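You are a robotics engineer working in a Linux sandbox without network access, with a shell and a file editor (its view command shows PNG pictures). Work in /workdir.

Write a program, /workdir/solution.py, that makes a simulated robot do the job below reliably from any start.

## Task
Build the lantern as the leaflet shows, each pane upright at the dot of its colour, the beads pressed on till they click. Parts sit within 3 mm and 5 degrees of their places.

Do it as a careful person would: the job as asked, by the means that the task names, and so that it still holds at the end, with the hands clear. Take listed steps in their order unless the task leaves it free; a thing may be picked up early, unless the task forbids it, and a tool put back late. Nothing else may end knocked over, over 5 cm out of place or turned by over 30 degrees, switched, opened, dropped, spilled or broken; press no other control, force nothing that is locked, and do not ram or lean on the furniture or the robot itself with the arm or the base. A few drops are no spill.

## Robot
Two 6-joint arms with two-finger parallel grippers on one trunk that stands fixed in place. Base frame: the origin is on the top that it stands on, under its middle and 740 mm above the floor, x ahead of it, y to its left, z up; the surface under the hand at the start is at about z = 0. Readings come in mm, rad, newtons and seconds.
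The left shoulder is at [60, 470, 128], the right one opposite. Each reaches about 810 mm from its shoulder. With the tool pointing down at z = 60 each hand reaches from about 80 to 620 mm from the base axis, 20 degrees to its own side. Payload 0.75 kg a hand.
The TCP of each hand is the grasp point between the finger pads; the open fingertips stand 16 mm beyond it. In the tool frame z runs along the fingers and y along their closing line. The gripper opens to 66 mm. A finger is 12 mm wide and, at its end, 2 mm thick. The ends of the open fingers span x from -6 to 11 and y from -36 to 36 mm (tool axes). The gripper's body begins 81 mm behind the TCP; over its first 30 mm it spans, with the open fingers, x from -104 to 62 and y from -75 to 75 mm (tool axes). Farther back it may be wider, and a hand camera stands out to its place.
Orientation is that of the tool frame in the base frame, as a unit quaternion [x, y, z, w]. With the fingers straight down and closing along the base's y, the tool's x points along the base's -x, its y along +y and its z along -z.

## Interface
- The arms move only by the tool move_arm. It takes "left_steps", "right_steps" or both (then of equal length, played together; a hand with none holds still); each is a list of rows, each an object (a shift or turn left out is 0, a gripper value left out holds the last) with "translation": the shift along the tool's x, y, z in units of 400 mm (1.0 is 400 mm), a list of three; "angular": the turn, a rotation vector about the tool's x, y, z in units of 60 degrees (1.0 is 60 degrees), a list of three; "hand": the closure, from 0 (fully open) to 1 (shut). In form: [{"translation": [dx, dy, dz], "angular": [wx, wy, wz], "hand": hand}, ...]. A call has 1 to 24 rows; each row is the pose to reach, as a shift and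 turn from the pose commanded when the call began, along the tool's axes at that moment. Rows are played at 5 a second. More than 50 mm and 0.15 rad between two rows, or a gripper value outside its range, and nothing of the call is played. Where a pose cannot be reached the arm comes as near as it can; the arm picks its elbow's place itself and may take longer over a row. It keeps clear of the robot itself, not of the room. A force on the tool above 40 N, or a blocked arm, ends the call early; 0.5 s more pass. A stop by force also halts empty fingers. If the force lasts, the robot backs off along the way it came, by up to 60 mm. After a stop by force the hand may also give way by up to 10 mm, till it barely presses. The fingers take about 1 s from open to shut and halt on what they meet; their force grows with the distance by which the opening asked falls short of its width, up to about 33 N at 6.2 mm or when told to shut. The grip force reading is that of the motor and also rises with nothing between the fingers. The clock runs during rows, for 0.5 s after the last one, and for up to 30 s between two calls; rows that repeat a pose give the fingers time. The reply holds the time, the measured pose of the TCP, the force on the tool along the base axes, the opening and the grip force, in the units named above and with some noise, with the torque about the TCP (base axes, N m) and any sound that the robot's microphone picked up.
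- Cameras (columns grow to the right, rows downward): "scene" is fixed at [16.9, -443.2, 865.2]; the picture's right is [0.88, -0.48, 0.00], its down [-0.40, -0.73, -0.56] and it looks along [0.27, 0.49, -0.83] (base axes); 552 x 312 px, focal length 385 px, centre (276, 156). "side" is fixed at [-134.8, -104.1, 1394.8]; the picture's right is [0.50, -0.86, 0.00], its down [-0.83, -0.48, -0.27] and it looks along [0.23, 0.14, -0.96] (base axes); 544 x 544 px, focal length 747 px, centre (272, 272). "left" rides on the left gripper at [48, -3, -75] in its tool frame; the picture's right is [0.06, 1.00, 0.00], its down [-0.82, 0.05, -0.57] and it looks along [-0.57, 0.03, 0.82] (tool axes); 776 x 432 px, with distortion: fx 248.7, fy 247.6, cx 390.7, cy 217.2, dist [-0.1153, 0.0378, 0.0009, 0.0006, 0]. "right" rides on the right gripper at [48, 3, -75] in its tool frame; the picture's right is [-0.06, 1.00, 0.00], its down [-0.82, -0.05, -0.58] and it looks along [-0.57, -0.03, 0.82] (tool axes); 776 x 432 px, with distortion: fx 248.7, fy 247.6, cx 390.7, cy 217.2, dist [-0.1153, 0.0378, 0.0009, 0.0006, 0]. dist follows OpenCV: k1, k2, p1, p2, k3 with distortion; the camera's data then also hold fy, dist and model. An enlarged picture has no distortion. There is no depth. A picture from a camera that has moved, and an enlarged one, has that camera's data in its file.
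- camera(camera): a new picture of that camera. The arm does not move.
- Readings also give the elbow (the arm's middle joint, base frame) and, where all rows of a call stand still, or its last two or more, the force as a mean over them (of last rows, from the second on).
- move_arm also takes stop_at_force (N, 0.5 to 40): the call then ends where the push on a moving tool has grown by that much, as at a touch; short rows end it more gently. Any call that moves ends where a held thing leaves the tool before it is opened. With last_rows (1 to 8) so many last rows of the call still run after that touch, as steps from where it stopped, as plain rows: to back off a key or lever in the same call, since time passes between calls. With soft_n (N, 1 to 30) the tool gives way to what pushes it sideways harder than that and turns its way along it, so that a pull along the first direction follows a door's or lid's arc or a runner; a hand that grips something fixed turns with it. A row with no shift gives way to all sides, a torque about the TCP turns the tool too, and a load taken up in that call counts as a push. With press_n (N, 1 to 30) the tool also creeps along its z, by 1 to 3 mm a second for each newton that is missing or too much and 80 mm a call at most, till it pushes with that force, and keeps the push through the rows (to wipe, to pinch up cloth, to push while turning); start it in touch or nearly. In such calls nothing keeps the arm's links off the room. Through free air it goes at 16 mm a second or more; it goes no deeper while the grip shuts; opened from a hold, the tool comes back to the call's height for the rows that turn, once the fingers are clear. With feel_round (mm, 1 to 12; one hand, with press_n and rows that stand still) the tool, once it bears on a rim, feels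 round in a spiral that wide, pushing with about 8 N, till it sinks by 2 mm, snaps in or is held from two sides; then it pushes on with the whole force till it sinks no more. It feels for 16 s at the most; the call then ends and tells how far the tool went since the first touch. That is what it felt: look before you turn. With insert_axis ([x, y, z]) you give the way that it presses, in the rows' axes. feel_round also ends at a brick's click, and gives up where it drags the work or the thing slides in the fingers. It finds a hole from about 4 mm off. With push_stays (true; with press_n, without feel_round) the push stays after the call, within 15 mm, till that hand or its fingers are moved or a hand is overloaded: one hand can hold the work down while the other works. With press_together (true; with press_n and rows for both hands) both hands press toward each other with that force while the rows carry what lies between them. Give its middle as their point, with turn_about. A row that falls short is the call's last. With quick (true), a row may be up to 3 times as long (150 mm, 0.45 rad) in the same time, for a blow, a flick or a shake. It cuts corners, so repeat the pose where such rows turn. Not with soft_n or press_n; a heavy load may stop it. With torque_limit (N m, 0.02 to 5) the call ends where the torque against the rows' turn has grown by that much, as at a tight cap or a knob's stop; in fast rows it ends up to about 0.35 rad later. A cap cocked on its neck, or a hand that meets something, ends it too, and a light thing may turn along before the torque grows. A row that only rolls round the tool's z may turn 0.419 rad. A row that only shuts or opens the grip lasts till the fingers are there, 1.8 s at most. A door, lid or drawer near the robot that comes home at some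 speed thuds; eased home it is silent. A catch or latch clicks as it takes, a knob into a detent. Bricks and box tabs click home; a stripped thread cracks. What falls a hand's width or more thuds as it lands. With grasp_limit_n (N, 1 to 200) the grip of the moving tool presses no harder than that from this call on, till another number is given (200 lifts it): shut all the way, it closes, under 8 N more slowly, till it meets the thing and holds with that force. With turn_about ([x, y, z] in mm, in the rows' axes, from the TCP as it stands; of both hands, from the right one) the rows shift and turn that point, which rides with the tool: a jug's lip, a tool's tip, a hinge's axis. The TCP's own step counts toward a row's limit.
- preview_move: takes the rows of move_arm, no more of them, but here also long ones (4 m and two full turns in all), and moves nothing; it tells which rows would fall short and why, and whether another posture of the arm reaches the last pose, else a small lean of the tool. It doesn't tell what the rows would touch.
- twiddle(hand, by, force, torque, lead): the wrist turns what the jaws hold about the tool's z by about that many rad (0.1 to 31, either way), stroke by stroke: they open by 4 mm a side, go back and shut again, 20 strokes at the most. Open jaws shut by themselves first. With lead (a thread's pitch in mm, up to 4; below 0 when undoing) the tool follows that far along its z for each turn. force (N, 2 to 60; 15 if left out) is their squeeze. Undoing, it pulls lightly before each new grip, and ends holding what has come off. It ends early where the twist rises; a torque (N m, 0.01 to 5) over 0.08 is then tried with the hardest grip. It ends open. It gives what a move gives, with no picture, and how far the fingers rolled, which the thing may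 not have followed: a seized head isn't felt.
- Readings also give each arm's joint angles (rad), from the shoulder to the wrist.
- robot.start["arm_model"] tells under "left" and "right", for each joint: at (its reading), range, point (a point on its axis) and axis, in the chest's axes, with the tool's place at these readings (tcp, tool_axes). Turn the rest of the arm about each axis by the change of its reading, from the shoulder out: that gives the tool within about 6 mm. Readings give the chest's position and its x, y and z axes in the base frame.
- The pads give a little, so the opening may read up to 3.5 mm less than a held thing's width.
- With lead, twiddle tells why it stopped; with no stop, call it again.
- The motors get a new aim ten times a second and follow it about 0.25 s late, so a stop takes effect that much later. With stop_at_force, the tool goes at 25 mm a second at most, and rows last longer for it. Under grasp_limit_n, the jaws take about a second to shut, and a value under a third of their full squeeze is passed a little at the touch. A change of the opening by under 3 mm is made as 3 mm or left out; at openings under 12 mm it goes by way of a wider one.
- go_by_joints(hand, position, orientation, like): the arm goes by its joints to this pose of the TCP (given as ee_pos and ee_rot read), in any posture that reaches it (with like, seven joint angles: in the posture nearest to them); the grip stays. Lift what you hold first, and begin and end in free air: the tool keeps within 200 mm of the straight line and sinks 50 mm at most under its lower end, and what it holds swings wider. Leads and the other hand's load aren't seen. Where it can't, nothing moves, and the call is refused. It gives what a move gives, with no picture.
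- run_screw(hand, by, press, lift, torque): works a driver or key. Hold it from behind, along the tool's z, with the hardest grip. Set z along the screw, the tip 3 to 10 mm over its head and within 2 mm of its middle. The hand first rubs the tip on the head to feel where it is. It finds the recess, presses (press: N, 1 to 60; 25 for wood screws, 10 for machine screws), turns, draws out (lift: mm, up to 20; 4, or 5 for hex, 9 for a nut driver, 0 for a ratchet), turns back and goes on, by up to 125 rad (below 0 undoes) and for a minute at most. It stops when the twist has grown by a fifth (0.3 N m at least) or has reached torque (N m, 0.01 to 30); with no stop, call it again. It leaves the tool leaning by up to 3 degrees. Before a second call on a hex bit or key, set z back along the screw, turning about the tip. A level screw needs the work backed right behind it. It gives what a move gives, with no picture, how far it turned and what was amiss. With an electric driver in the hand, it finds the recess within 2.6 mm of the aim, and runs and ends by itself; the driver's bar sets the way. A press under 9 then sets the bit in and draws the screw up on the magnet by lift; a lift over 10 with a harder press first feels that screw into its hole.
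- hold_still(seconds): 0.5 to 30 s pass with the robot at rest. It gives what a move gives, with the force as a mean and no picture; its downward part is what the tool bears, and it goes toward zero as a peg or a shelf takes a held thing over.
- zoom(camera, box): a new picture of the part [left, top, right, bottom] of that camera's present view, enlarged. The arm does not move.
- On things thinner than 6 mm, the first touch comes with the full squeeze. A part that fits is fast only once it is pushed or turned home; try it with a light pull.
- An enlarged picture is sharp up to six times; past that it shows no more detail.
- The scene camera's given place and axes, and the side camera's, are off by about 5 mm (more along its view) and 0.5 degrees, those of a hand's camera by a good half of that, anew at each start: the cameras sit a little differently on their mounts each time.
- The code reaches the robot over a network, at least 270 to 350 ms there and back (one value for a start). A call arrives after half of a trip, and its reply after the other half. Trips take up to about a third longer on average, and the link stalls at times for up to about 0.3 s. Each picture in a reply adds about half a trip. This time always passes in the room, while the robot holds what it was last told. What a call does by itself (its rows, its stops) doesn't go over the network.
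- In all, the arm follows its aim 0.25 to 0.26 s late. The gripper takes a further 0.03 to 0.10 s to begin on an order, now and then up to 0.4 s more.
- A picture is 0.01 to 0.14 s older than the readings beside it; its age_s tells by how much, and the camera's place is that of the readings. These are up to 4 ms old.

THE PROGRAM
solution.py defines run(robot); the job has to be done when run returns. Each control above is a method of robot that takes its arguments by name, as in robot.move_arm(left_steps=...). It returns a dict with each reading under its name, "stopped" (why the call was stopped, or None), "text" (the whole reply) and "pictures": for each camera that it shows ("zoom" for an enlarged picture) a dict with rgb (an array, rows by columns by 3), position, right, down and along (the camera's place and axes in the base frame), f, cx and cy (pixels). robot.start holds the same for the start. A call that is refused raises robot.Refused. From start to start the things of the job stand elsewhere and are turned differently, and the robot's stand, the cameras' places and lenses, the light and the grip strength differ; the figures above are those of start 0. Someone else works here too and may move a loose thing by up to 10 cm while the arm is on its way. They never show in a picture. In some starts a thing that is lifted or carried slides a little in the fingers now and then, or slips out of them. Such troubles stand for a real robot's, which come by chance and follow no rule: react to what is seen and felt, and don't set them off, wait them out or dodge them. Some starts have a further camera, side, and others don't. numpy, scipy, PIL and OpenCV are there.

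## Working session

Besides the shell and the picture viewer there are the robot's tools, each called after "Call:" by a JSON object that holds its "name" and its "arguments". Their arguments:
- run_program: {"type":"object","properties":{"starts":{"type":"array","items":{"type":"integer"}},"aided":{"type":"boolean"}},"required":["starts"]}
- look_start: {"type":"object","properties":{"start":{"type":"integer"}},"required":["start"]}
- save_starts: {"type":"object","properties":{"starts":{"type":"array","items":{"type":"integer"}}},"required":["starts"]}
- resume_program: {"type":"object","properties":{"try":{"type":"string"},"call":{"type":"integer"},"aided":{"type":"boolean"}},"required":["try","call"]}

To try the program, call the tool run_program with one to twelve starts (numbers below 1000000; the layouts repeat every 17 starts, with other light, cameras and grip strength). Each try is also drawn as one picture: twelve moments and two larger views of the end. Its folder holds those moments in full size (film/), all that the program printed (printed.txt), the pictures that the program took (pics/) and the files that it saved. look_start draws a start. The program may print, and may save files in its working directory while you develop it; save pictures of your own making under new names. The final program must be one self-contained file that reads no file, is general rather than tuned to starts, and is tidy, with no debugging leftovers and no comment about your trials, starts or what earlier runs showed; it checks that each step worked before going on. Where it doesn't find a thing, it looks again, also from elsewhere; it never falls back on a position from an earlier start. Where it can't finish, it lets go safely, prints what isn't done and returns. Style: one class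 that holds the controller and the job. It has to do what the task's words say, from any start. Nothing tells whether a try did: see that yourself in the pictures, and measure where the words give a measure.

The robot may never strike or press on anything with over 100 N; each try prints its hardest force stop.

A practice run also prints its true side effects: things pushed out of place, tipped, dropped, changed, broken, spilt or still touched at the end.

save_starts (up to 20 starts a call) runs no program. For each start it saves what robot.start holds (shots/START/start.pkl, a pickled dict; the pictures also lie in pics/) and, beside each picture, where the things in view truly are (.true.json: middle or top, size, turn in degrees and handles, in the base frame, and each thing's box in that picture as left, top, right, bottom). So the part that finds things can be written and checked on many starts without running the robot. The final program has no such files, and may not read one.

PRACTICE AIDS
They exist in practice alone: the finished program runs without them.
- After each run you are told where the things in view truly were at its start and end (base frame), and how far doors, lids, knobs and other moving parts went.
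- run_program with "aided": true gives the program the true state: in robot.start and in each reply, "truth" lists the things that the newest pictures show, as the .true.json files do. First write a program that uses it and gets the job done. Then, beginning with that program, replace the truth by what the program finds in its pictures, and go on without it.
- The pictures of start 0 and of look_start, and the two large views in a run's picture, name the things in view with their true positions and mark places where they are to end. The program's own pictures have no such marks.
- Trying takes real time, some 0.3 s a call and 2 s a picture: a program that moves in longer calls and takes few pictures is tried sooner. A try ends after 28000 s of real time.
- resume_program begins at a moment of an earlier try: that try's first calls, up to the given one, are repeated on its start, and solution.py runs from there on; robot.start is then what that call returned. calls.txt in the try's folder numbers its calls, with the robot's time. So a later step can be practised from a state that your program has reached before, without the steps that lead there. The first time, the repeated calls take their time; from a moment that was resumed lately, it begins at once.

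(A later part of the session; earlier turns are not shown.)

Call:
{"name": "run_program", "arguments": {"starts": [0], "aided": true}}

```text
start 0: the program ran to its end; ended at 6 s after 11 calls; force stops 0; side effects: none; picture: runs/002_start0/film.png
truly, at the start (base frame, mm): lantern base middle [320.0, 52.0, 62.0], turned 156.0 degrees; battery tea light middle [261.0, 355.0, 18.0], turned 102.0 degrees; grooved post middle [165.0, 96.0, 45.0], turned -75.0 degrees; grooved post middle [85.0, 229.0, 45.0], turned 174.0 degrees; grooved post middle [268.0, 280.0, 45.0], turned 59.0 degrees; grooved post middle [344.0, 208.0, 45.0], turned -125.0 degrees; lantern pane middle [238.0, -161.0, 51.0], turned -5.0 degrees; lantern pane middle [228.0, -263.0, 51.0], turned -5.0 degrees; lantern pane middle [242.0, -114.0, 51.0], turned -5.0 degrees; lantern pane middle [233.0, -214.0, 51.0], turned -5.0 degrees; lantern roof middle [357.0, 515.0, 21.0], turned 36.0 degrees; cap bead middle [140.0, 6.0, 9.0], turned -158.0 degrees; cap bead middle [86.0, -159.0, 9.0], turned -105.0 degrees; cap bead middle [124.0, -33.0, 9.0], turned -102.0 degrees; cap bead middle [193.0, -39.0, 9.0], turned -4.0 degrees; slotted block middle [235.0, -187.0, 11.0], turned -95.0 degrees
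truly, at the end (base frame, mm): lantern base middle [320.0, 52.0, 62.0], turned 156.0 degrees; battery tea light middle [261.0, 355.0, 18.0], turned 102.0 degrees; grooved post middle [165.0, 96.0, 45.0], turned -75.0 degrees; grooved post middle [85.0, 229.0, 45.0], turned 174.0 degrees; grooved post middle [268.0, 280.0, 45.0], turned 59.0 degrees; grooved post middle [344.0, 208.0, 45.0], turned -125.0 degrees; lantern pane middle [238.0, -161.0, 51.0], turned -5.0 degrees; lantern pane middle [228.0, -263.0, 51.0], turned -5.0 degrees; lantern pane middle [242.0, -114.0, 51.0], turned -5.0 degrees; lantern pane middle [233.0, -214.0, 51.0], turned -5.0 degrees; lantern roof middle [357.0, 515.0, 21.0], turned 36.0 degrees; cap bead middle [140.0, 6.0, 9.0], turned -158.0 degrees; cap bead middle [86.0, -159.0, 9.0], turned -105.0 degrees; cap bead middle [124.0, -33.0, 9.0], turned -102.0 degrees; cap bead middle [193.0, -39.0, 9.0], turned -4.0 degrees; slotted block middle [235.0, -187.0, 11.0], turned -95.0 degrees
{'position': array([-134.8, -104.1, 1394.8]), 'right': array([ 0.5027, -0.8644,  0.    ]), 'down': array([-0.8322, -0.484 , -0.2707]), 'along': array([ 0.234 ,  0.1361, -0.9627]), 'f': 1737.3, 'cx': -88.3, 'cy': 632.3, 'age_s': 0.075} (544, 544, 3)
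2.32 times; it has an f, cx and cy of its own
{'position': array([ 265.7, -158.5,  322.1]), 'right': array([ 0.0549,  0.9983, -0.0204]), 'down': array([ 0.8234, -0.0337,  0.5665]), 'along': array([ 0.5648, -0.0479, -0.8238]), 'f': 427.4, 'cx': 220.4, 'cy': 32.0, 'age_s': 0.048} (436, 776, 3)
taken
```

```bash
cd /workdir; ls -R runs/002_start0; cat runs/002_start0/calls.txt; cat runs/002_start0/pics/001*.json | head -c 3000
```

```text
runs/002_start0:
calls.txt
film
film.png
pics
printed.txt
solution.py

runs/002_start0/film:
00_0s.png
01_0s.png
02_0s.png
03_5s.png
04_5s.png
05_5s.png
06_5s.png
07_5s.png
08_5s.png
09_6s.png
10_6s.png
11_6s.png

runs/002_start0/pics:
000_left.json
000_left.png
000_right.json
000_right.png
000_scene.json
000_scene.png
000_side.json
000_side.png
001_zoom.json
001_zoom.png
002_zoom.json
002_zoom.png
003_zoom.json
003_zoom.png
004_zoom.json
004_zoom.png
005_zoom.json
005_zoom.png
006_zoom.json
006_zoom.png
007_zoom.json
007_zoom.png
008_zoom.json
008_zoom.png
009_zoom.json
009_zoom.png
010_zoom.json
010_zoom.png
012_left.json
012_left.png
1 0.2 s zoom
2 0.8 s zoom
3 1.3 s zoom
4 1.9 s zoom
5 2.4 s zoom
6 2.9 s zoom
7 3.5 s zoom
8 4.1 s zoom
9 4.6 s zoom
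10 5.2 s zoom
11 5.7 s camera
{"position": [-134.8, -104.1, 1394.8], "right": [0.5027, -0.8644, 0.0], "down": [-0.8322, -0.484, -0.2707], "along": [0.234, 0.1361, -0.9627], "f": 1737.3, "cx": -88.3, "cy": 632.3, "age_s": 0.075}
```

View /workdir/runs/002_start0/film.png

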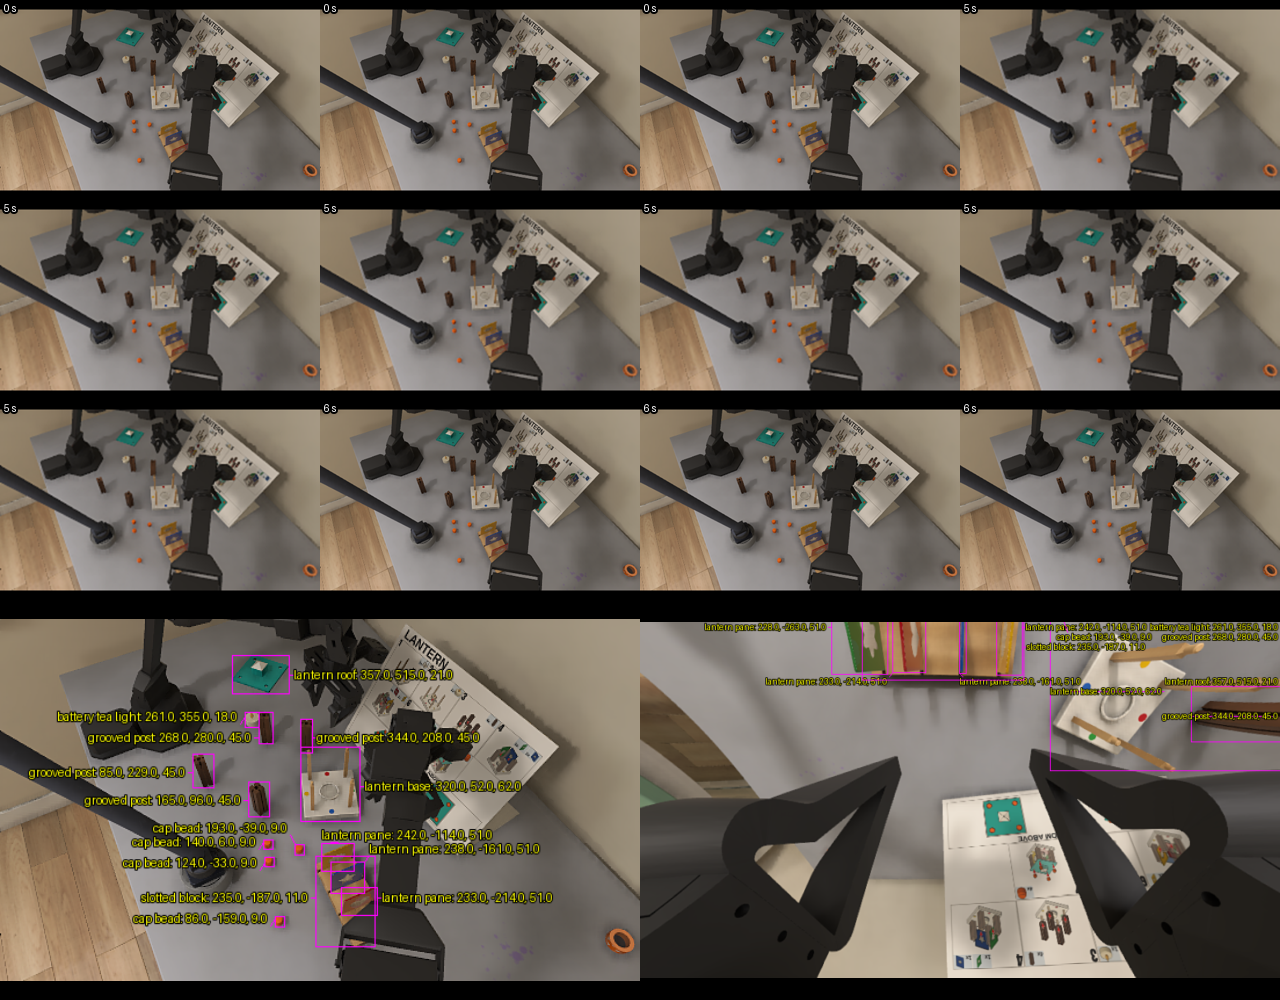

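```bash
cd /workdir; cat > mont.py <<'E'
import sys, cv2, numpy as np
def mont(files,out,cols=2,w=776,rot=False):
    ims=[]
    for f in files:
        im=cv2.imread(f) if isinstance(f,str) else f
        if rot: im=im[::-1,::-1].copy()
        im=cv2.resize(im,(w,int(im.shape[0]*w/im.shape[1])),interpolation=cv2.INTER_AREA if w<im.shape[1] else cv2.INTER_CUBIC)
        if isinstance(f,str): cv2.putText(im,f.split('/')[-1][:-4],(4,16),0,0.5,(0,255,255),1)
        ims.append(im)
    rows=[]
    for i in range(0,len(ims),cols):
        r=ims[i:i+cols]; h=max(x.shape[0] for x in r)
        r=[np.pad(x,((0,h-x.shape[0]),(0,0),(0,0))) for x in r]
        r=np.hstack(r); rows.append(np.pad(r,((0,0),(0,cols*w-r.shape[1]),(0,0))))
    cv2.imwrite(out,np.vstack(rows))
if __name__=='__main__':
    mont(sys.argv[4:],sys.argv[1],int(sys.argv[2]),int(sys.argv[3]))
E
P=runs/002_start0/pics; python3 mont.py m1.png 3 544 $P/001_zoom.png $P/002_zoom.png $P/003_zoom.png; python3 mont.py m2.png 2 776 $P/00[4-9]_zoom.png
```

```text
(no output)
```

View /workdir/m1.png

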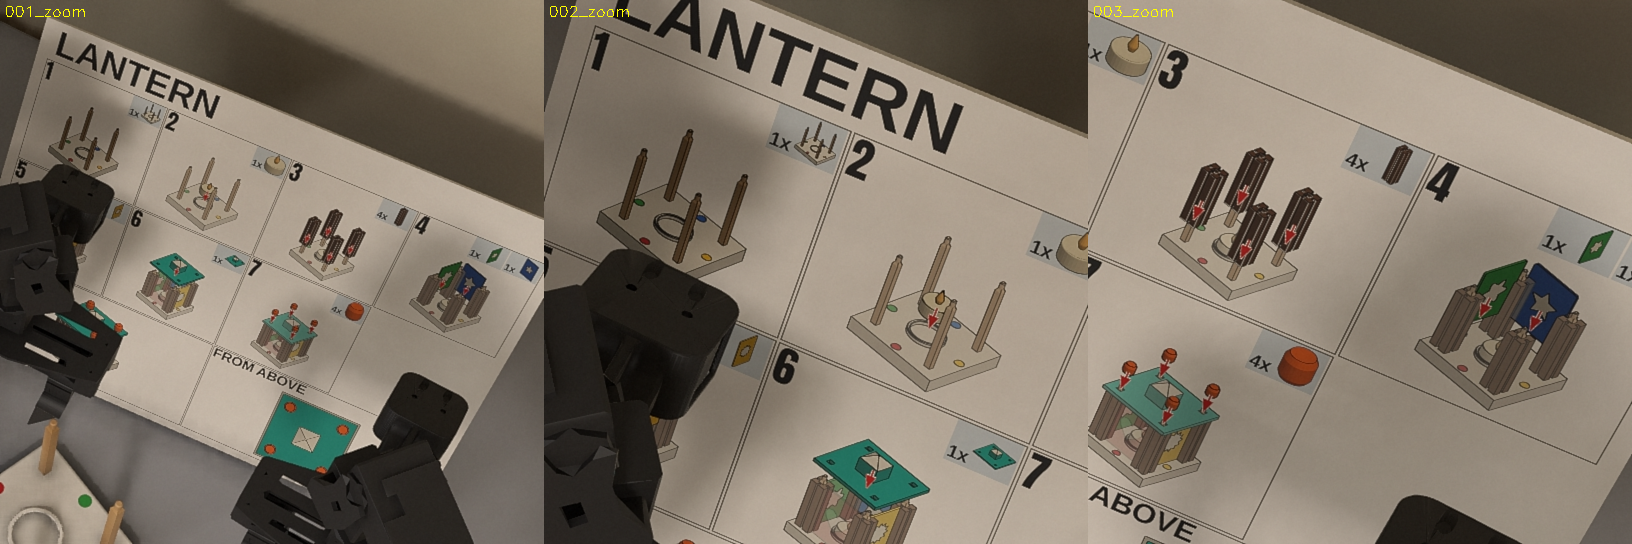

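View /workdir/m2.png

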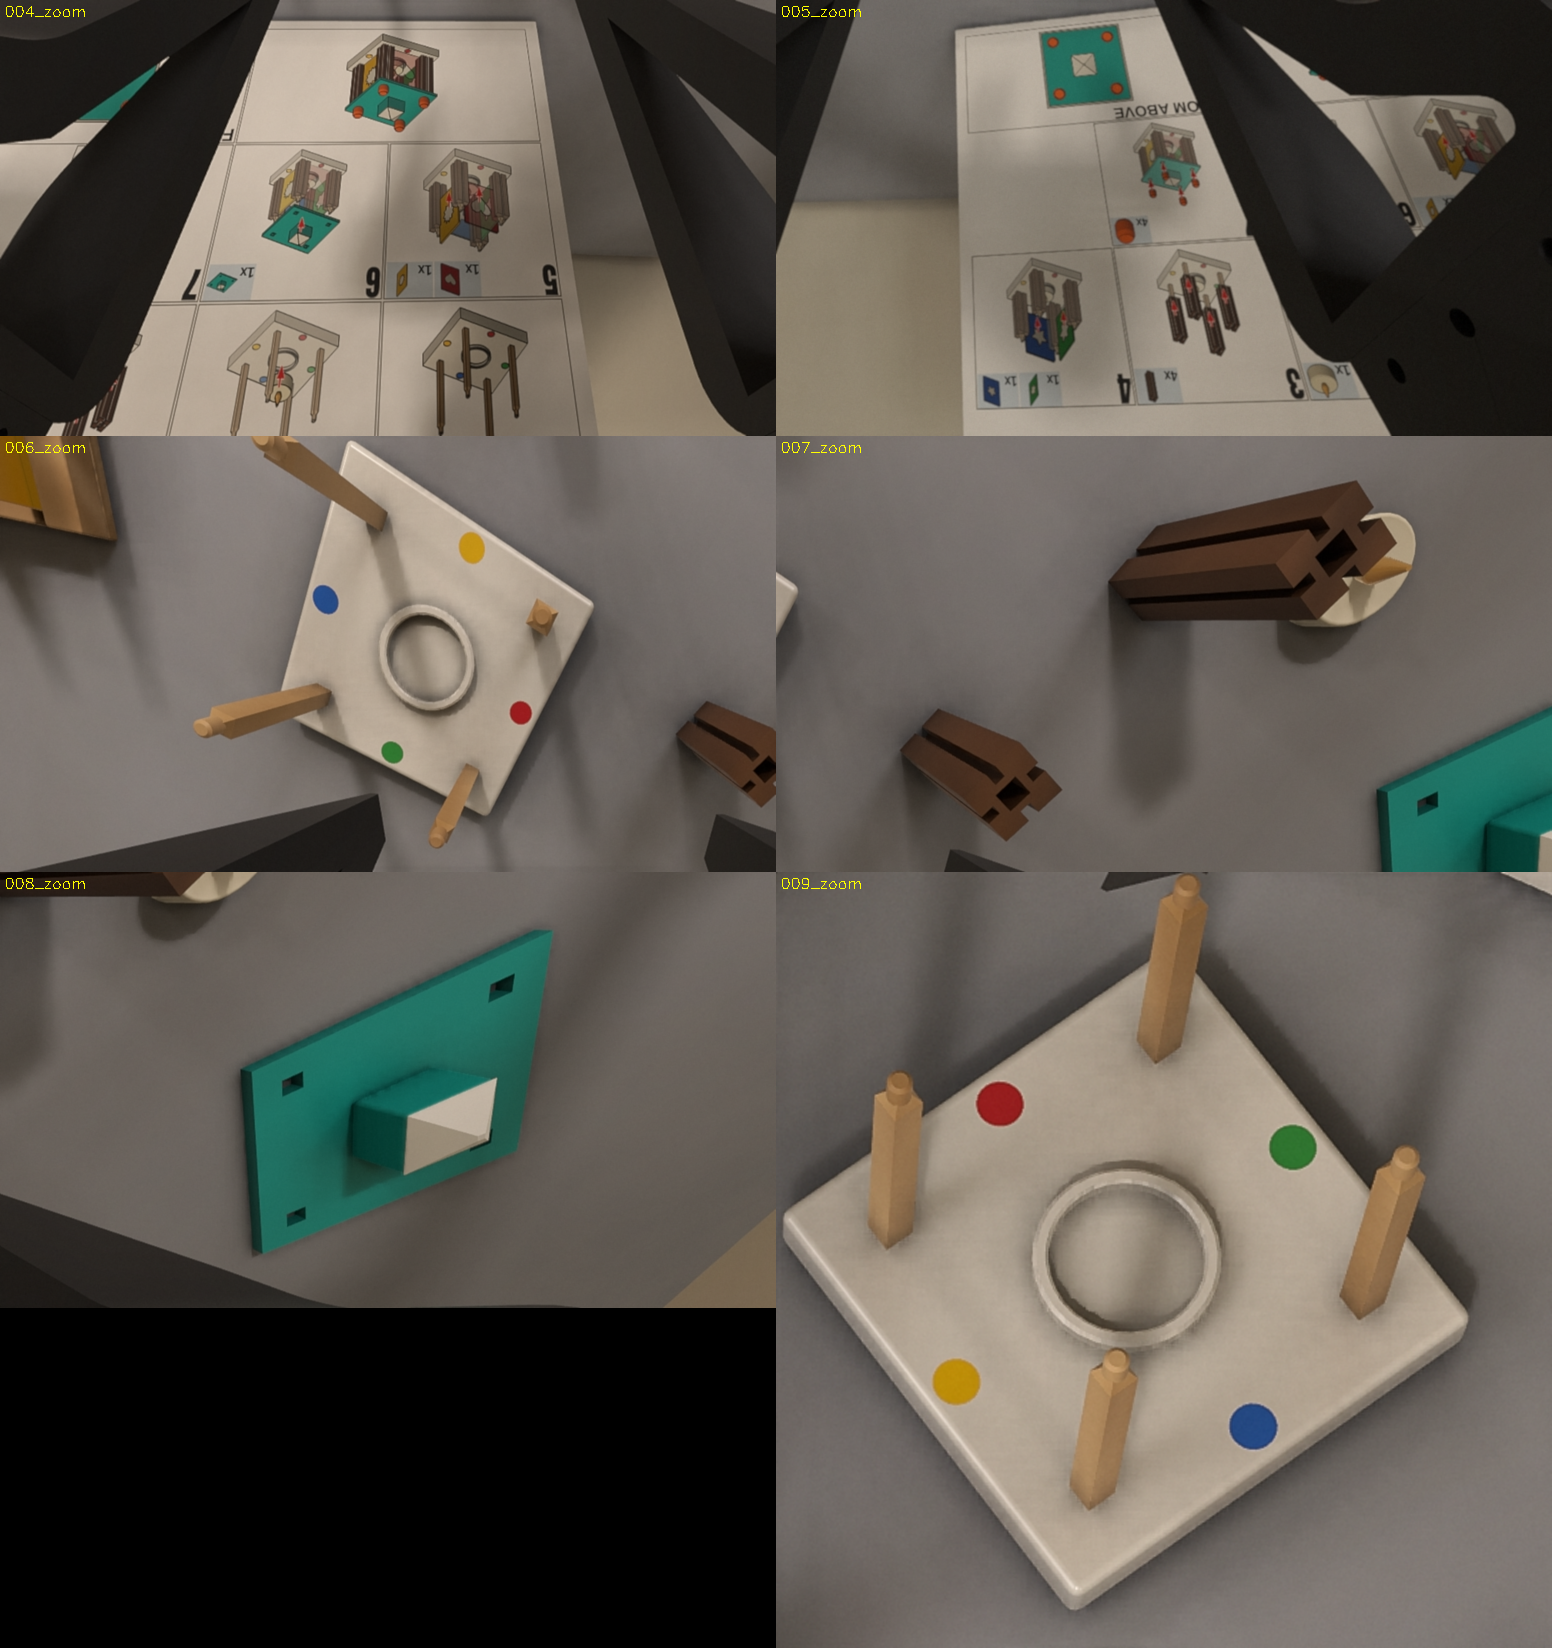

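```bash
cd /workdir; cat > solution.py <<'E'
import numpy as np, pickle, time, os
def run(robot):
    print(os.getcwd(), os.cpu_count())
    print([m for m in dir(robot) if not m.startswith('_')])
    def mv(t=(0,0,0),a=(0,0,0),n=1,hold=0,hand=None,**k):
        rows=[dict(translation=[x/400*(i+1)/n for x in t],angular=[x/60*(i+1)/n for x in a]) for i in range(n)]
        rows+= [dict(rows[-1]) for _ in range(hold)]
        if hand is not None:
            for r in rows: r['hand']=hand
        t0=time.time()
        r=robot.move_arm(left_steps=rows,**k)
        print(t,a,'->',r['time'],r['left_ee_pos'],r['left_ee_rot'],r['left_wrist_force'],r['left_finger_gap'],list(r['pictures']),r['stopped'],round(time.time()-t0,2))
        return r
    r=mv()
    print(r['text']); print(r.keys())
    r=mv((0,0,-30),n=2)
    for i in range(8): mv((1,0,0))
    for i in range(8): mv((-1,0,0))
    for i in range(6): mv((0,1,0))
    for i in range(6): mv((0,-1,0))
    for i in range(8): mv((0,0,1))
    for i in range(8): mv((0,0,-1))
    r=robot.hold_still(seconds=3); print(r['text'])
    r=robot.preview_move(left_steps=[dict(translation=[-1,0,0])]); print(r['text'],r.keys())
    r=robot.preview_move(left_steps=[dict(translation=[0,0,0])]); print(r['text'],r.keys())
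    r=robot.go_by_joints(hand='left',position=[300,200,250],orientation=[0,1,0,0]); print(r['text'])
E
```

```text
(no output)
```

Call:
{"name": "run_program", "arguments": {"starts": [0]}}

```text
start 0: the program ran to its end; ended at 56 s after 50 calls; force stops 0; side effects: none; picture: runs/003_start0/film.png
truly, at the start (base frame, mm): lantern base middle [320.0, 52.0, 62.0], turned 156.0 degrees; battery tea light middle [261.0, 355.0, 18.0], turned 102.0 degrees; grooved post middle [165.0, 96.0, 45.0], turned -75.0 degrees; grooved post middle [85.0, 229.0, 45.0], turned 174.0 degrees; grooved post middle [268.0, 280.0, 45.0], turned 59.0 degrees; grooved post middle [344.0, 208.0, 45.0], turned -125.0 degrees; lantern pane middle [238.0, -161.0, 51.0], turned -5.0 degrees; lantern pane middle [228.0, -263.0, 51.0], turned -5.0 degrees; lantern pane middle [242.0, -114.0, 51.0], turned -5.0 degrees; lantern pane middle [233.0, -214.0, 51.0], turned -5.0 degrees; lantern roof middle [357.0, 515.0, 21.0], turned 36.0 degrees; cap bead middle [140.0, 6.0, 9.0], turned -158.0 degrees; cap bead middle [86.0, -159.0, 9.0], turned -105.0 degrees; cap bead middle [124.0, -33.0, 9.0], turned -102.0 degrees; cap bead middle [193.0, -39.0, 9.0], turned -4.0 degrees; slotted block middle [235.0, -187.0, 11.0], turned -95.0 degrees
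truly, at the end (base frame, mm): lantern base middle [320.0, 52.0, 62.0], turned 156.0 degrees; battery tea light middle [261.0, 355.0, 18.0], turned 102.0 degrees; grooved post middle [165.0, 96.0, 45.0], turned -75.0 degrees; grooved post middle [85.0, 229.0, 45.0], turned 174.0 degrees; grooved post middle [268.0, 280.0, 45.0], turned 59.0 degrees; grooved post middle [344.0, 208.0, 45.0], turned -125.0 degrees; lantern pane middle [238.0, -161.0, 51.0], turned -5.0 degrees; lantern pane middle [228.0, -263.0, 51.0], turned -5.0 degrees; lantern pane middle [242.0, -114.0, 51.0], turned -5.0 degrees; lantern pane middle [233.0, -214.0, 51.0], turned -5.0 degrees; lantern roof middle [357.0, 515.0, 21.0], turned 36.0 degrees; cap bead middle [140.0, 6.0, 9.0], turned -158.0 degrees; cap bead middle [86.0, -159.0, 9.0], turned -105.0 degrees; cap bead middle [124.0, -33.0, 9.0], turned -102.0 degrees; cap bead middle [193.0, -39.0, 9.0], turned -4.0 degrees; slotted block middle [235.0, -187.0, 11.0], turned -95.0 degrees
-1) (0, 0, 0) -> 43.9 [339.5, 100.1, 240.6] [0.003, 1.0, 0.011, -0.007] [-2.6, 3.2, -2.6] 65.9 [] None 0.86
(0, 0, -1) (0, 0, 0) -> 45.0 [338.7, 101.1, 240.8] [0.003, 1.0, 0.013, -0.009] [-5.1, 6.6, -6.8] 65.9 [] None 0.61
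(0, 0, -1) (0, 0, 0) -> 46.0 [338.6, 101.2, 241.1] [0.003, 1.0, 0.013, -0.009] [-6.8, 9.5, -7.6] 65.9 [] None 0.58
(0, 0, -1) (0, 0, 0) -> 47.1 [338.2, 101.6, 242.6] [0.003, 1.0, 0.013, -0.009] [-7.3, 9.0, -7.7] 65.9 [] None 0.62
(0, 0, -1) (0, 0, 0) -> 48.2 [338.1, 101.7, 242.9] [0.003, 1.0, 0.014, -0.009] [-6.9, 9.6, -8.4] 65.9 [] None 0.62
(0, 0, -1) (0, 0, 0) -> 49.2 [337.6, 102.1, 246.2] [0.003, 1.0, 0.013, -0.009] [-7.2, 9.5, -8.1] 65.9 [] None 0.92
time: 53.1
left_ee_pos: [337.9, 101.9, 246.9]
left_ee_rot: [0.003, 1.0, 0.012, -0.008]
left_wrist_force: [-5.6, 8.0, -5.8]
left_mean force: [-6.61, 9.1, -7.09]
left_torque: [-0.09, -0.07, -0.08]
left_finger_gap: 65.9
left_gripper_force: 0.1
left_joint angles: [0.925, 0.412, 0.0, 0.93, -0.002, 1.827, 0.918]
left_elbow: [165.0, 329.9, 379.0]
right_ee_pos: [312.0, -163.5, 246.3]
right_ee_rot: [-0.003, 1.0, -0.009, -0.005]
right_wrist_force: [-0.3, -1.0, 0.6]
right_mean force: [0.19, 0.11, -0.17]
right_torque: [0.01, 0.04, 0.03]
right_finger_gap: 65.9
right_gripper_force: 0.1
right_joint angles: [0.885, 0.147, 0.0, 1.325, -0.003, 1.691, 0.878]
right_elbow: [125.0, -391.2, 415.9]
chest position: [-0.0, -0.0, 128.2]
chest axes: [[1.0, 0.0, 0.0], [0.0, 1.0, 0.0], [0.0, 0.0, 1.0]]
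left hand would fall short: row 1 (row 1: joint 5 at its end (1 is at the shoulder); short by 328.0 mm and 0.0 rad; no clear posture reaches the last pose from here) dict_keys(['stopped', 'text', 'left hand would fall short', 'pictures'])
every row is in reach dict_keys(['stopped', 'text', 'every row is in reach', 'pictures'])
time: 55.5
left_ee_pos: [300.5, 196.7, 241.7]
left_ee_rot: [0.003, 1.0, 0.011, -0.008]
left_wrist_force: [6.1, -9.0, 5.0]
left_torque: [0.06, 0.07, 0.09]
left_finger_gap: 65.9
left_gripper_force: 0.1
left_joint angles: [0.85, 0.033, 0.0, 1.485, -0.002, 1.649, 0.843]
left_elbow: [106.0, 418.0, 426.1]
right_ee_pos: [312.0, -163.4, 246.3]
right_ee_rot: [-0.003, 1.0, -0.009, -0.005]
right_wrist_force: [0.5, -0.4, 0.0]
right_torque: [0.02, 0.04, 0.05]
right_finger_gap: 65.9
right_gripper_force: 0.0
right_joint angles: [0.885, 0.147, 0.0, 1.325, -0.003, 1.691, 0.878]
right_elbow: [125.0, -391.2, 415.9]
chest position: [-0.0, -0.0, 128.2]
chest axes: [[1.0, 0.0, 0.0], [0.0, 1.0, 0.0], [0.0, 0.0, 1.0]]
```

```bash
cd /workdir; cat runs/003_start0/printed.txt | head -75; ls runs/003_start0/pics
```

```text
/workdir/runs/003_start0 2
['Refused', 'start']
(0, 0, 0) (0, 0, 0) -> 0.9 [338.5, 100.4, 217.7] [0.003, 1.0, 0.009, -0.005] [3.7, -6.0, 4.1] 65.9 [] None 0.59
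time: 0.9
left_ee_pos: [338.5, 100.4, 217.7]
left_ee_rot: [0.003, 1.0, 0.009, -0.005]
left_wrist_force: [3.7, -6.0, 4.1]
left_mean force: [4.82, -6.17, 3.38]
left_torque: [0.1, 0.09, -0.07]
left_finger_gap: 65.9
left_gripper_force: 0.2
left_joint angles: [0.925, 0.389, 0.0, 1.066, -0.002, 1.707, 0.92]
left_elbow: [162.0, 335.0, 382.9]
right_ee_pos: [312.4, -163.8, 246.1]
right_ee_rot: [-0.003, 1.0, -0.01, -0.006]
right_wrist_force: [1.8, 1.1, 1.3]
right_mean force: [-1.27, -1.5, -1.2]
right_torque: [0.0, 0.11, 0.02]
right_finger_gap: 65.9
right_gripper_force: 0.0
right_joint angles: [0.881, 0.147, 0.0, 1.325, -0.002, 1.693, 0.876]
right_elbow: [125.0, -391.2, 415.9]
left joints allow a turn about the tool's z of: [3.84, -2.094]
chest position: [-0.0, -0.0, 128.2]
chest axes: [[1.0, 0.0, 0.0], [0.0, 1.0, 0.0], [0.0, 0.0, 1.0]]
dict_keys(['stopped', 'text', 'time', 'left_ee_pos', 'left_ee_rot', 'left_wrist_force', 'left_mean force', 'left_torque', 'left_finger_gap', 'left_gripper_force', 'left_joint angles', 'left_elbow', 'right_ee_pos', 'right_ee_rot', 'right_wrist_force', 'right_mean force', 'right_torque', 'right_finger_gap', 'right_gripper_force', 'right_joint angles', 'right_elbow', "left joints allow a turn about the tool's z of", 'chest position', 'chest axes', 'pictures'])
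(0, 0, -30) (0, 0, 0) -> 2.4 [336.3, 102.9, 249.0] [0.003, 1.0, 0.01, -0.005] [-9.9, 13.2, -9.4] 65.9 [] None 0.9
(1, 0, 0) (0, 0, 0) -> 3.5 [336.4, 102.8, 249.8] [0.003, 1.0, 0.01, -0.006] [-8.0, 13.8, -8.1] 65.9 [] None 0.63
(1, 0, 0) (0, 0, 0) -> 4.5 [336.5, 102.6, 249.9] [0.003, 1.0, 0.01, -0.006] [-2.6, 3.2, -1.1] 65.9 [] None 0.62
(1, 0, 0) (0, 0, 0) -> 5.5 [336.4, 102.2, 250.0] [0.002, 1.0, 0.01, -0.006] [-0.7, 1.4, 1.1] 65.9 [] None 0.69
(1, 0, 0) (0, 0, 0) -> 6.6 [335.9, 101.0, 249.8] [0.002, 1.0, 0.009, -0.005] [4.8, -5.9, 5.5] 65.9 [] None 0.87
(1, 0, 0) (0, 0, 0) -> 7.7 [335.4, 100.9, 248.2] [0.002, 1.0, 0.01, -0.006] [8.2, -9.1, 7.3] 65.9 [] None 0.61
(1, 0, 0) (0, 0, 0) -> 8.8 [335.0, 100.5, 246.9] [0.002, 1.0, 0.011, -0.006] [8.5, -8.2, 6.4] 65.9 [] None 0.63
(1, 0, 0) (0, 0, 0) -> 9.8 [333.6, 100.3, 245.8] [0.003, 1.0, 0.012, -0.008] [9.8, -11.5, 6.7] 65.9 [] None 0.61
(1, 0, 0) (0, 0, 0) -> 10.8 [333.5, 100.3, 245.7] [0.003, 1.0, 0.012, -0.008] [9.8, -10.1, 6.5] 65.9 [] None 0.59
(-1, 0, 0) (0, 0, 0) -> 11.9 [333.4, 100.3, 245.7] [0.003, 1.0, 0.012, -0.008] [3.5, -5.4, 2.1] 65.9 [] None 0.93
(-1, 0, 0) (0, 0, 0) -> 13.0 [333.3, 100.4, 245.7] [0.003, 1.0, 0.012, -0.008] [-2.2, 2.5, -3.4] 65.9 [] None 0.61
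(-1, 0, 0) (0, 0, 0) -> 14.0 [333.3, 100.4, 245.9] [0.003, 1.0, 0.012, -0.008] [-1.2, 2.3, -1.7] 65.9 [] None 0.62
(-1, 0, 0) (0, 0, 0) -> 15.1 [333.1, 100.7, 247.2] [0.003, 1.0, 0.012, -0.008] [-8.1, 11.4, -8.5] 65.9 [] None 0.61
(-1, 0, 0) (0, 0, 0) -> 16.1 [333.1, 100.6, 247.4] [0.003, 1.0, 0.012, -0.007] [-4.3, 5.6, -3.3] 65.9 [] None 0.61
(-1, 0, 0) (0, 0, 0) -> 17.2 [333.2, 100.7, 247.5] [0.003, 1.0, 0.011, -0.007] [-10.1, 11.1, -8.5] 65.9 [] None 0.86
(-1, 0, 0) (0, 0, 0) -> 18.3 [334.2, 100.4, 249.0] [0.004, 1.0, 0.01, -0.006] [-7.9, 9.5, -4.9] 65.9 [] None 0.64
(-1, 0, 0) (0, 0, 0) -> 19.3 [335.0, 100.9, 248.4] [0.004, 1.0, 0.011, -0.007] [-9.6, 12.0, -7.3] 65.9 [] None 0.62
(0, 1, 0) (0, 0, 0) -> 20.4 [335.4, 101.1, 248.5] [0.003, 1.0, 0.011, -0.006] [-7.2, 7.7, -5.6] 65.9 [] None 0.62
(0, 1, 0) (0, 0, 0) -> 21.5 [336.1, 101.6, 248.6] [0.003, 1.0, 0.011, -0.006] [-3.8, 3.4, -2.7] 65.9 [] None 0.63
(0, 1, 0) (0, 0, 0) -> 22.5 [336.7, 101.4, 248.4] [0.003, 1.0, 0.01, -0.006] [5.4, -8.8, 6.7] 65.9 [] None 0.93
(0, 1, 0) (0, 0, 0) -> 23.6 [336.7, 101.6, 248.2] [0.003, 1.0, 0.01, -0.006] [7.4, -10.2, 6.4] 65.9 [] None 0.66
(0, 1, 0) (0, 0, 0) -> 24.6 [337.7, 102.7, 247.0] [0.003, 1.0, 0.012, -0.007] [7.7, -11.5, 6.4] 65.9 [] None 0.64
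(0, 1, 0) (0, 0, 0) -> 25.7 [337.5, 102.9, 244.3] [0.003, 1.0, 0.013, -0.009] [9.5, -13.7, 6.8] 65.9 [] None 0.62
(0, -1, 0) (0, 0, 0) -> 26.8 [337.4, 103.1, 244.3] [0.003, 1.0, 0.013, -0.009] [2.0, -2.6, -0.5] 65.9 [] None 0.62
(0, -1, 0) (0, 0, 0) -> 27.8 [336.7, 103.8, 244.6] [0.003, 1.0, 0.015, -0.01] [-5.1, 6.5, -7.1] 65.9 [] None 0.87
(0, -1, 0) (0, 0, 0) -> 28.9 [337.2, 103.8, 246.2] [0.003, 1.0, 0.014, -0.009] [-6.7, 9.1, -8.2] 65.9 [] None 0.61
(0, -1, 0) (0, 0, 0) -> 29.9 [337.6, 103.3, 248.8] [0.003, 1.0, 0.01, -0.007] [-9.4, 12.5, -8.0] 65.9 [] None 0.62
(0, -1, 0) (0, 0, 0) -> 31.0 [337.7, 103.2, 249.8] [0.003, 1.0, 0.01, -0.006] [-7.0, 11.0, -5.9] 65.9 [] None 0.62
(0, -1, 0) (0, 0, 0) -> 32.2 [338.7, 101.8, 248.9] [0.003, 1.0, 0.01, -0.006] [-7.1, 12.1, -6.8] 65.9 [] None 0.7
(0, 0, 1) (0, 0, 0) -> 33.3 [339.0, 101.3, 248.9] [0.003, 1.0, 0.009, -0.006] [0.1, -0.1, 0.7] 65.9 [] None 0.95
(0, 0, 1) (0, 0, 0) -> 34.4 [339.6, 100.6, 248.3] [0.003, 1.0, 0.008, -0.004] [3.4, -5.6, 4.6] 65.9 [] None 0.64
(0, 0, 1) (0, 0, 0) -> 35.4 [339.5, 100.3, 247.3] [0.003, 1.0, 0.008, -0.004] [5.5, -5.8, 5.3] 65.9 [] None 0.64
(0, 0, 1) (0, 0, 0) -> 36.5 [339.6, 100.2, 247.2] [0.003, 1.0, 0.008, -0.004] [2.6, -2.4, 3.6] 65.9 [] None 0.62
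(0, 0, 1) (0, 0, 0) -> 37.5 [339.7, 100.1, 244.1] [0.003, 1.0, 0.009, -0.005] [7.0, -7.6, 6.0] 65.9 [] None 0.63
(0, 0, 1) (0, 0, 0) -> 38.6 [339.4, 100.3, 243.4] [0.003, 1.0, 0.01, -0.006] [6.0, -9.3, 7.2] 65.9 [] None 0.87
(0, 0, 1) (0, 0, 0) -> 39.7 [339.5, 99.9, 241.6] [0.003, 1.0, 0.01, -0.006] [7.7, -8.9, 7.0] 65.9 [] None 0.64
(0, 0, 1) (0, 0, 0) -> 40.7 [339.9, 99.6, 240.9] [0.003, 1.0, 0.01, -0.006] [7.0, -8.4, 6.6] 65.9 [] None 0.61
(0, 0, -1) (0, 0, 0) -> 41.8 [339.9, 99.6, 240.6] [0.003, 1.0, 0.01, -0.006] [7.1, -7.4, 5.4] 65.9 [] None 0.6
(0, 0, -1) (0, 0, 0) -> 42.9 [339.8, 99.8, 240.5] [0.003, 1.0, 0.01, -0.006] [1.2, 0.0, -0.5] 65.9 [] None 0.66
(0, 0, -1) (0, 0, 0) -> 43.9 [339.5, 100.1, 240.6] [0.003, 1.0, 0.011, -0.007] [-2.6, 3.2, -2.6] 65.9 [] None 0.86
(0, 0, -1) (0, 0, 0) -> 45.0 [338.7, 101.1, 240.8] [0.003, 1.0, 0.013, -0.009] [-5.1, 6.6, -6.8] 65.9 [] None 0.61
(0, 0, -1) (0, 0, 0) -> 46.0 [338.6, 101.2, 241.1] [0.003, 1.0, 0.013, -0.009] [-6.8, 9.5, -7.6] 65.9 [] None 0.58
(0, 0, -1) (0, 0, 0) -> 47.1 [338.2, 101.6, 242.6] [0.003, 1.0, 0.013, -0.009] [-7.3, 9.0, -7.7] 65.9 [] None 0.62
(0, 0, -1) (0, 0, 0) -> 48.2 [338.1, 101.7, 242.9] [0.003, 1.0, 0.014, -0.009] [-6.9, 9.6, -8.4] 65.9 [] None 0.62
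(0, 0, -1) (0, 0, 0) -> 49.2 [337.6, 102.1, 246.2] [0.003, 1.0, 0.013, -0.009] [-7.2, 9.5, -8.1] 65.9 [] None 0.92
time: 53.1
left_ee_pos: [337.9, 101.9, 246.9]
left_ee_rot: [0.003, 1.0, 0.012, -0.008]
left_wrist_force: [-5.6, 8.0, -5.8]
000_left.json
000_left.png
000_right.json
000_right.png
000_scene.json
000_scene.png
000_side.json
000_side.png
```

```bash
mkdir -p /workdir/dev; cd /workdir; cat > dev/lib0.py <<'E'
import numpy as np, pickle, time, cv2
from scipy.spatial.transform import Rotation as Rot
def rv(v): return Rot.from_rotvec(v).as_matrix()
def logr(R): return Rot.from_matrix(R).as_rotvec()
def pose(R=None,p=(0,0,0)):
    T=np.eye(4)
    if R is not None: T[:3,:3]=R
    T[:3,3]=p; return T
def inv(T): return pose(T[:3,:3].T,-T[:3,:3].T@T[:3,3])
def rz(a): return rv([0,0,a])
def ry(a): return rv([0,a,0])
def rx(a): return rv([a,0,0])
def unit(v): v=np.asarray(v,float); return v/np.linalg.norm(v)
DOWN=np.diag([-1.,1,-1])
J=[0,1,3,4,5,6]
class Kin:
    def __init__(s,start,hand):
        m=start['arm_model'][hand]
        C=pose(np.array(start['chest axes']).T,start['chest position'])
        s.at=np.array(m['at'])[J]; s.rng=np.array(m['range'])[J]
        s.pt=(np.array(m['point'])[J])@C[:3,:3].T+C[:3,3]
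        ax=np.array(m['axis'])[J]@C[:3,:3].T; s.ax=ax/np.linalg.norm(ax,axis=1)[:,None]
        R=Rot.from_matrix(np.array(m['tool_axes']).T).as_matrix()
        s.T0=C@pose(R,m['tcp'])
    def fk(s,q,jac=False):
        T=np.eye(4); A=[];P=[]
        for i in range(6):
            A.append(T[:3,:3]@s.ax[i]); P.append(T[:3,:3]@s.pt[i]+T[:3,3])
            R=rv(s.ax[i]*(q[i]-s.at[i])); T=T@pose(R,s.pt[i]-R@s.pt[i])
        T=T@s.T0
        if not jac: return T
        A=np.array(A);P=np.array(P)
        return T,np.vstack([np.cross(A,T[:3,3]-P).T,A.T])
    def ik(s,T,q):
        q=np.array(q,float)
        for _ in range(60):
            F,Jm=s.fk(q,True)
            e=np.r_[T[:3,3]-F[:3,3],200*logr(T[:3,:3]@F[:3,:3].T)]
            if np.abs(e).max()<1e-4: break
            Jm=Jm*np.array([1,1,1,200,200,200])[:,None]
            d=np.linalg.solve(Jm.T@Jm+1e-1*np.eye(6),Jm.T@e); d*=min(1,0.3/np.abs(d).max()); q+=d
        return q,np.abs(e).max()
def campose(p): return pose(Rot.from_matrix(np.array([p['right'],p['down'],p['along']]).T).as_matrix(),p['position'])
def meas(r,h): return pose(Rot.from_quat(r[h+'_ee_rot']).as_matrix(),r[h+'_ee_pos'])
def project(p,X,T=None):
    T=campose(p) if T is None else T
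    x=(np.atleast_2d(X)-T[:3,3])@T[:3,:3]; a=x[:,0]/x[:,2]; b=x[:,1]/x[:,2]
    if p.get('dist') is not None:
        k1,k2,p1,p2,k3=p['dist']; r2=a*a+b*b; g=1+k1*r2+k2*r2*r2
        a,b=a*g+2*p1*a*b+p2*(r2+2*a*a),b*g+p1*(r2+2*b*b)+2*p2*a*b
    return np.c_[p['f']*a+p['cx'],p.get('fy',p['f'])*b+p['cy']]
class Dev:
    def __init__(s,robot):
        s.robot=robot; s.r=robot.start; s.log=[]
        s.kin={h:Kin(robot.start,h) for h in('left','right')}
        s.cmd={h:meas(s.r,h) for h in s.kin}
        s.info={c:{k:v for k,v in p.items() if k!='rgb'} for c,p in s.r['pictures'].items()}
        s.he={h:inv(meas(s.r,h))@campose(s.info[h]) for h in s.kin}
        s.n=0
    def q(s,h): return np.array(s.r[h+'_joint angles'])[J]
    def T(s,h): return meas(s.r,h)
    def rec(s,kind,**k):
        s.log.append(dict(kind=kind,r={a:b for a,b in s.r.items() if a not in('pictures','text','arm_model')},cmd={h:c.copy() for h,c in s.cmd.items()},**k))
    def rows(s,h,Ts,hand=None,**k):
        for i in range(0,len(Ts),24):
            rows=[]
            for T in Ts[i:i+24]:
                D=inv(s.cmd[h])@T
                row=dict(translation=list(map(float,D[:3,3]/400)),angular=list(map(float,logr(D[:3,:3])/(np.pi/3))))
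                if hand is not None: row['hand']=hand
                rows.append(row)
            s.r=s.robot.move_arm(**{h+'_steps':rows},**k); s.cmd[h]=T.copy()
            s.rec('move',h=h)
            if s.r['stopped']: print('STOPPED',s.r['stopped']); break
        return s.r
    def line(s,h,T,step=40,hold=0,**k):
        A=s.cmd[h]; w=logr(T[:3,:3]@A[:3,:3].T); d=T[:3,3]-A[:3,3]
        n=int(max(1,np.ceil(np.linalg.norm(d)/step),np.ceil(np.linalg.norm(w)/0.13)))
        return s.rows(h,[pose(rv(w*t)@A[:3,:3],A[:3,3]+d*t) for t in np.arange(1,n+1)/n]+[T]*hold,**k)
    def jump(s,h,T):
        s.r=s.robot.go_by_joints(hand=h,position=list(map(float,T[:3,3])),orientation=list(map(float,Rot.from_matrix(T[:3,:3]).as_quat())))
        s.cmd[h]=T.copy(); s.rec('jump',h=h); return s.r
    def pic(s,c,tag='',box=None):
        r=s.robot.camera(camera=c) if box is None else s.robot.zoom(camera=c,box=[float(b) for b in box])
        p=r['pictures'][c if box is None else 'zoom']
        p=dict(p); rgb=p.pop('rgb'); s.n+=1
        name=f'p{s.n:03d}_{c}_{tag}.png'; cv2.imwrite(name,rgb[...,::-1])
        s.rec('pic',cam=c,name=name,p=p,truth=r.get('truth'),tag=tag)
        return dict(p,rgb=rgb)
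    def zoom_at(s,c,X,size,tag=''):
        T=s.T(c)@s.he[c] if c in s.kin else campose(s.info[c])
        u=project(s.info[c],X,T)[0]; d=(inv(T)@np.r_[X,1])[2]
        H,W=s.robot.start['pictures'][c]['rgb'].shape[:2]
        hh=min(H/2,max(H/12,s.info[c]['f']*size/d/2)); hw=hh*W/H
        u=np.clip(u,[hw,hh],[W-hw,H-hh])
        return s.pic(c,tag,[u[0]-hw,u[1]-hh,u[0]+hw,u[1]+hh])
    def save(s): pickle.dump(s.log,open('log.pkl','wb'))
def tool(p,az,tilt=0,roll=0):
    return pose(rz(np.radians(az))@ry(-np.radians(tilt))@DOWN@rz(np.radians(roll)),p)
E
cat > solution.py <<'E'
import sys; sys.path.insert(0,'/workdir/dev')
from lib0 import *
def run(robot):
    d=Dev(robot)
    def view(h,X,az,tilt,dist,size,tag):
        T=tool([0,0,0],az,tilt); C=T@d.he[h]
        dirn=C[:3,:3]@unit([0,-0.35,1])
        T[:3,3]=np.array(X)-dirn*dist-C[:3,3]
        up=d.cmd[h].copy(); up[2,3]=max(up[2,3],200); d.line(h,up)
        up=T.copy(); up[2,3]=max(up[2,3],200); d.line(h,up); d.line(h,T,hold=2)
        print(tag,T[:3,3].round(),d.T(h)[:3,3])
        d.zoom_at(h,np.array(X,float),size,tag)
    d.line('right',tool([250,-330,260],40))
    view('left',[320,52,50],-55,0,250,230,'base')
    view('left',[320,52,50],-55,25,250,230,'base')
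    view('left',[320,52,50],-20,40,260,230,'base')
    d.zoom_at('left',np.array([264.5,30.7,115]),40,'tip')
    view('left',[344,208,90],-40,-15,170,50,'posttop')
    view('left',[344,208,45],-40,30,220,130,'post')
    view('left',[261,355,18],-30,0,200,70,'light')
    view('left',[261,355,18],-30,30,200,70,'light')
    view('left',[357,515,21],0,0,220,200,'roof')
    view('left',[357,515,21],0,35,220,170,'roof')
    d.line('left',tool([330,200,280],-50))
    view('right',[86,-159,9],80,0,170,40,'bead')
    view('right',[193,-39,9],80,20,260,40,'bead')
    view('right',[228,-263,50],60,0,230,150,'pane')
    view('right',[228,-263,50],85,25,230,150,'pane')
    view('right',[235,-187,50],30,10,280,220,'block')
    d.line('right',tool([300,-200,260],60))
    d.line('left',tool([380,120,250],-90,0))
    d.line('right',tool([380,-200,250],90,45))
    d.zoom_at('right',np.array([380,120,320.]),300,'grip')
    d.zoom_at('scene',np.array([380,120,320.]),300,'grip')
    d.zoom_at('side',np.array([380,120,320.]),300,'grip')
    d.line('left',tool([380,120,250],0,0))
    d.zoom_at('right',np.array([380,120,320.]),300,'grip')
    d.zoom_at('scene',np.array([380,120,320.]),300,'grip')
    d.line('left',tool([380,120,250],-90,70))
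    d.zoom_at('right',np.array([380,170,270.]),300,'grip')
    d.save()
E
```

```text
(no output)
```

Call:
{"name": "run_program", "arguments": {"starts": [0], "aided": true}}

```text
start 0: the program ran to its end; ended at 98 s after 70 calls; force stops 0; side effects: none; picture: runs/004_start0/film.png
truly, at the start (base frame, mm): lantern base middle [320.0, 52.0, 62.0], turned 156.0 degrees; battery tea light middle [261.0, 355.0, 18.0], turned 102.0 degrees; grooved post middle [165.0, 96.0, 45.0], turned -75.0 degrees; grooved post middle [85.0, 229.0, 45.0], turned 174.0 degrees; grooved post middle [268.0, 280.0, 45.0], turned 59.0 degrees; grooved post middle [344.0, 208.0, 45.0], turned -125.0 degrees; lantern pane middle [238.0, -161.0, 51.0], turned -5.0 degrees; lantern pane middle [228.0, -263.0, 51.0], turned -5.0 degrees; lantern pane middle [242.0, -114.0, 51.0], turned -5.0 degrees; lantern pane middle [233.0, -214.0, 51.0], turned -5.0 degrees; lantern roof middle [357.0, 515.0, 21.0], turned 36.0 degrees; cap bead middle [140.0, 6.0, 9.0], turned -158.0 degrees; cap bead middle [86.0, -159.0, 9.0], turned -105.0 degrees; cap bead middle [124.0, -33.0, 9.0], turned -102.0 degrees; cap bead middle [193.0, -39.0, 9.0], turned -4.0 degrees; slotted block middle [235.0, -187.0, 11.0], turned -95.0 degrees
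truly, at the end (base frame, mm): lantern base middle [320.0, 52.0, 62.0], turned 156.0 degrees; battery tea light middle [261.0, 355.0, 18.0], turned 102.0 degrees; grooved post middle [165.0, 96.0, 45.0], turned -75.0 degrees; grooved post middle [85.0, 229.0, 45.0], turned 174.0 degrees; grooved post middle [268.0, 280.0, 45.0], turned 59.0 degrees; grooved post middle [344.0, 208.0, 45.0], turned -125.0 degrees; lantern pane middle [238.0, -161.0, 51.0], turned -5.0 degrees; lantern pane middle [228.0, -263.0, 51.0], turned -5.0 degrees; lantern pane middle [242.0, -114.0, 51.0], turned -5.0 degrees; lantern pane middle [233.0, -214.0, 51.0], turned -5.0 degrees; lantern roof middle [357.0, 515.0, 21.0], turned 36.0 degrees; cap bead middle [140.0, 6.0, 9.0], turned -158.0 degrees; cap bead middle [86.0, -159.0, 9.0], turned -105.0 degrees; cap bead middle [124.0, -33.0, 9.0], turned -102.0 degrees; cap bead middle [193.0, -39.0, 9.0], turned -4.0 degrees; leaflet middle [564.0, 2.0, 133.0], turned -85.0 degrees
base [306.  68. 216.] [307.7  71.5 216. ]
base [267. 124. 191.] [269.4 125.3 190.8]
base [196.  95. 169.] [197.3  96.3 173.8]
posttop [361. 192. 175.] [363.8 193.7 178.5]
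post [282. 258. 157.] [281.  256.9 162.3]
light [254. 358. 135.] [254.4 356.4 139.7]
light [204. 387. 116.] [203.8 386.2 118.8]
roof [344. 513. 158.] [346.8 512.1 160. ]
roof [268. 513. 125.] [268.7 512.  124.9]
bead [  87. -158.   97.] [  88.8 -154.6   97.5]
bead [ 179. -119.  165.] [ 179.5 -117.   169.2]
pane [ 221. -276.  196.] [ 220.1 -275.8  195.8]
pane [ 222. -338.  176.] [ 222.2 -337.9  176. ]
block [ 181. -218.  236.] [ 181.7 -222.6  231.9]
```

```bash
cd /workdir; P=runs/004_start0; ls $P; python3 mont.py m1.png 2 776 $P/p00[1-8]*.png; python3 mont.py m2.png 2 776 $P/p009*.png $P/p01[0-5]*.png; python3 mont.py m3.png 2 776 $P/p01[6-9]*.png $P/p02*.png
```

```text
calls.txt
film
film.png
log.pkl
p001_left_base.png
p002_left_base.png
p003_left_base.png
p004_left_tip.png
p005_left_posttop.png
p006_left_post.png
p007_left_light.png
p008_left_light.png
p009_left_roof.png
p010_left_roof.png
p011_right_bead.png
p012_right_bead.png
p013_right_pane.png
p014_right_pane.png
p015_right_block.png
p016_right_grip.png
p017_scene_grip.png
p018_side_grip.png
p019_right_grip.png
p020_scene_grip.png
p021_right_grip.png
pics
printed.txt
solution.py
```

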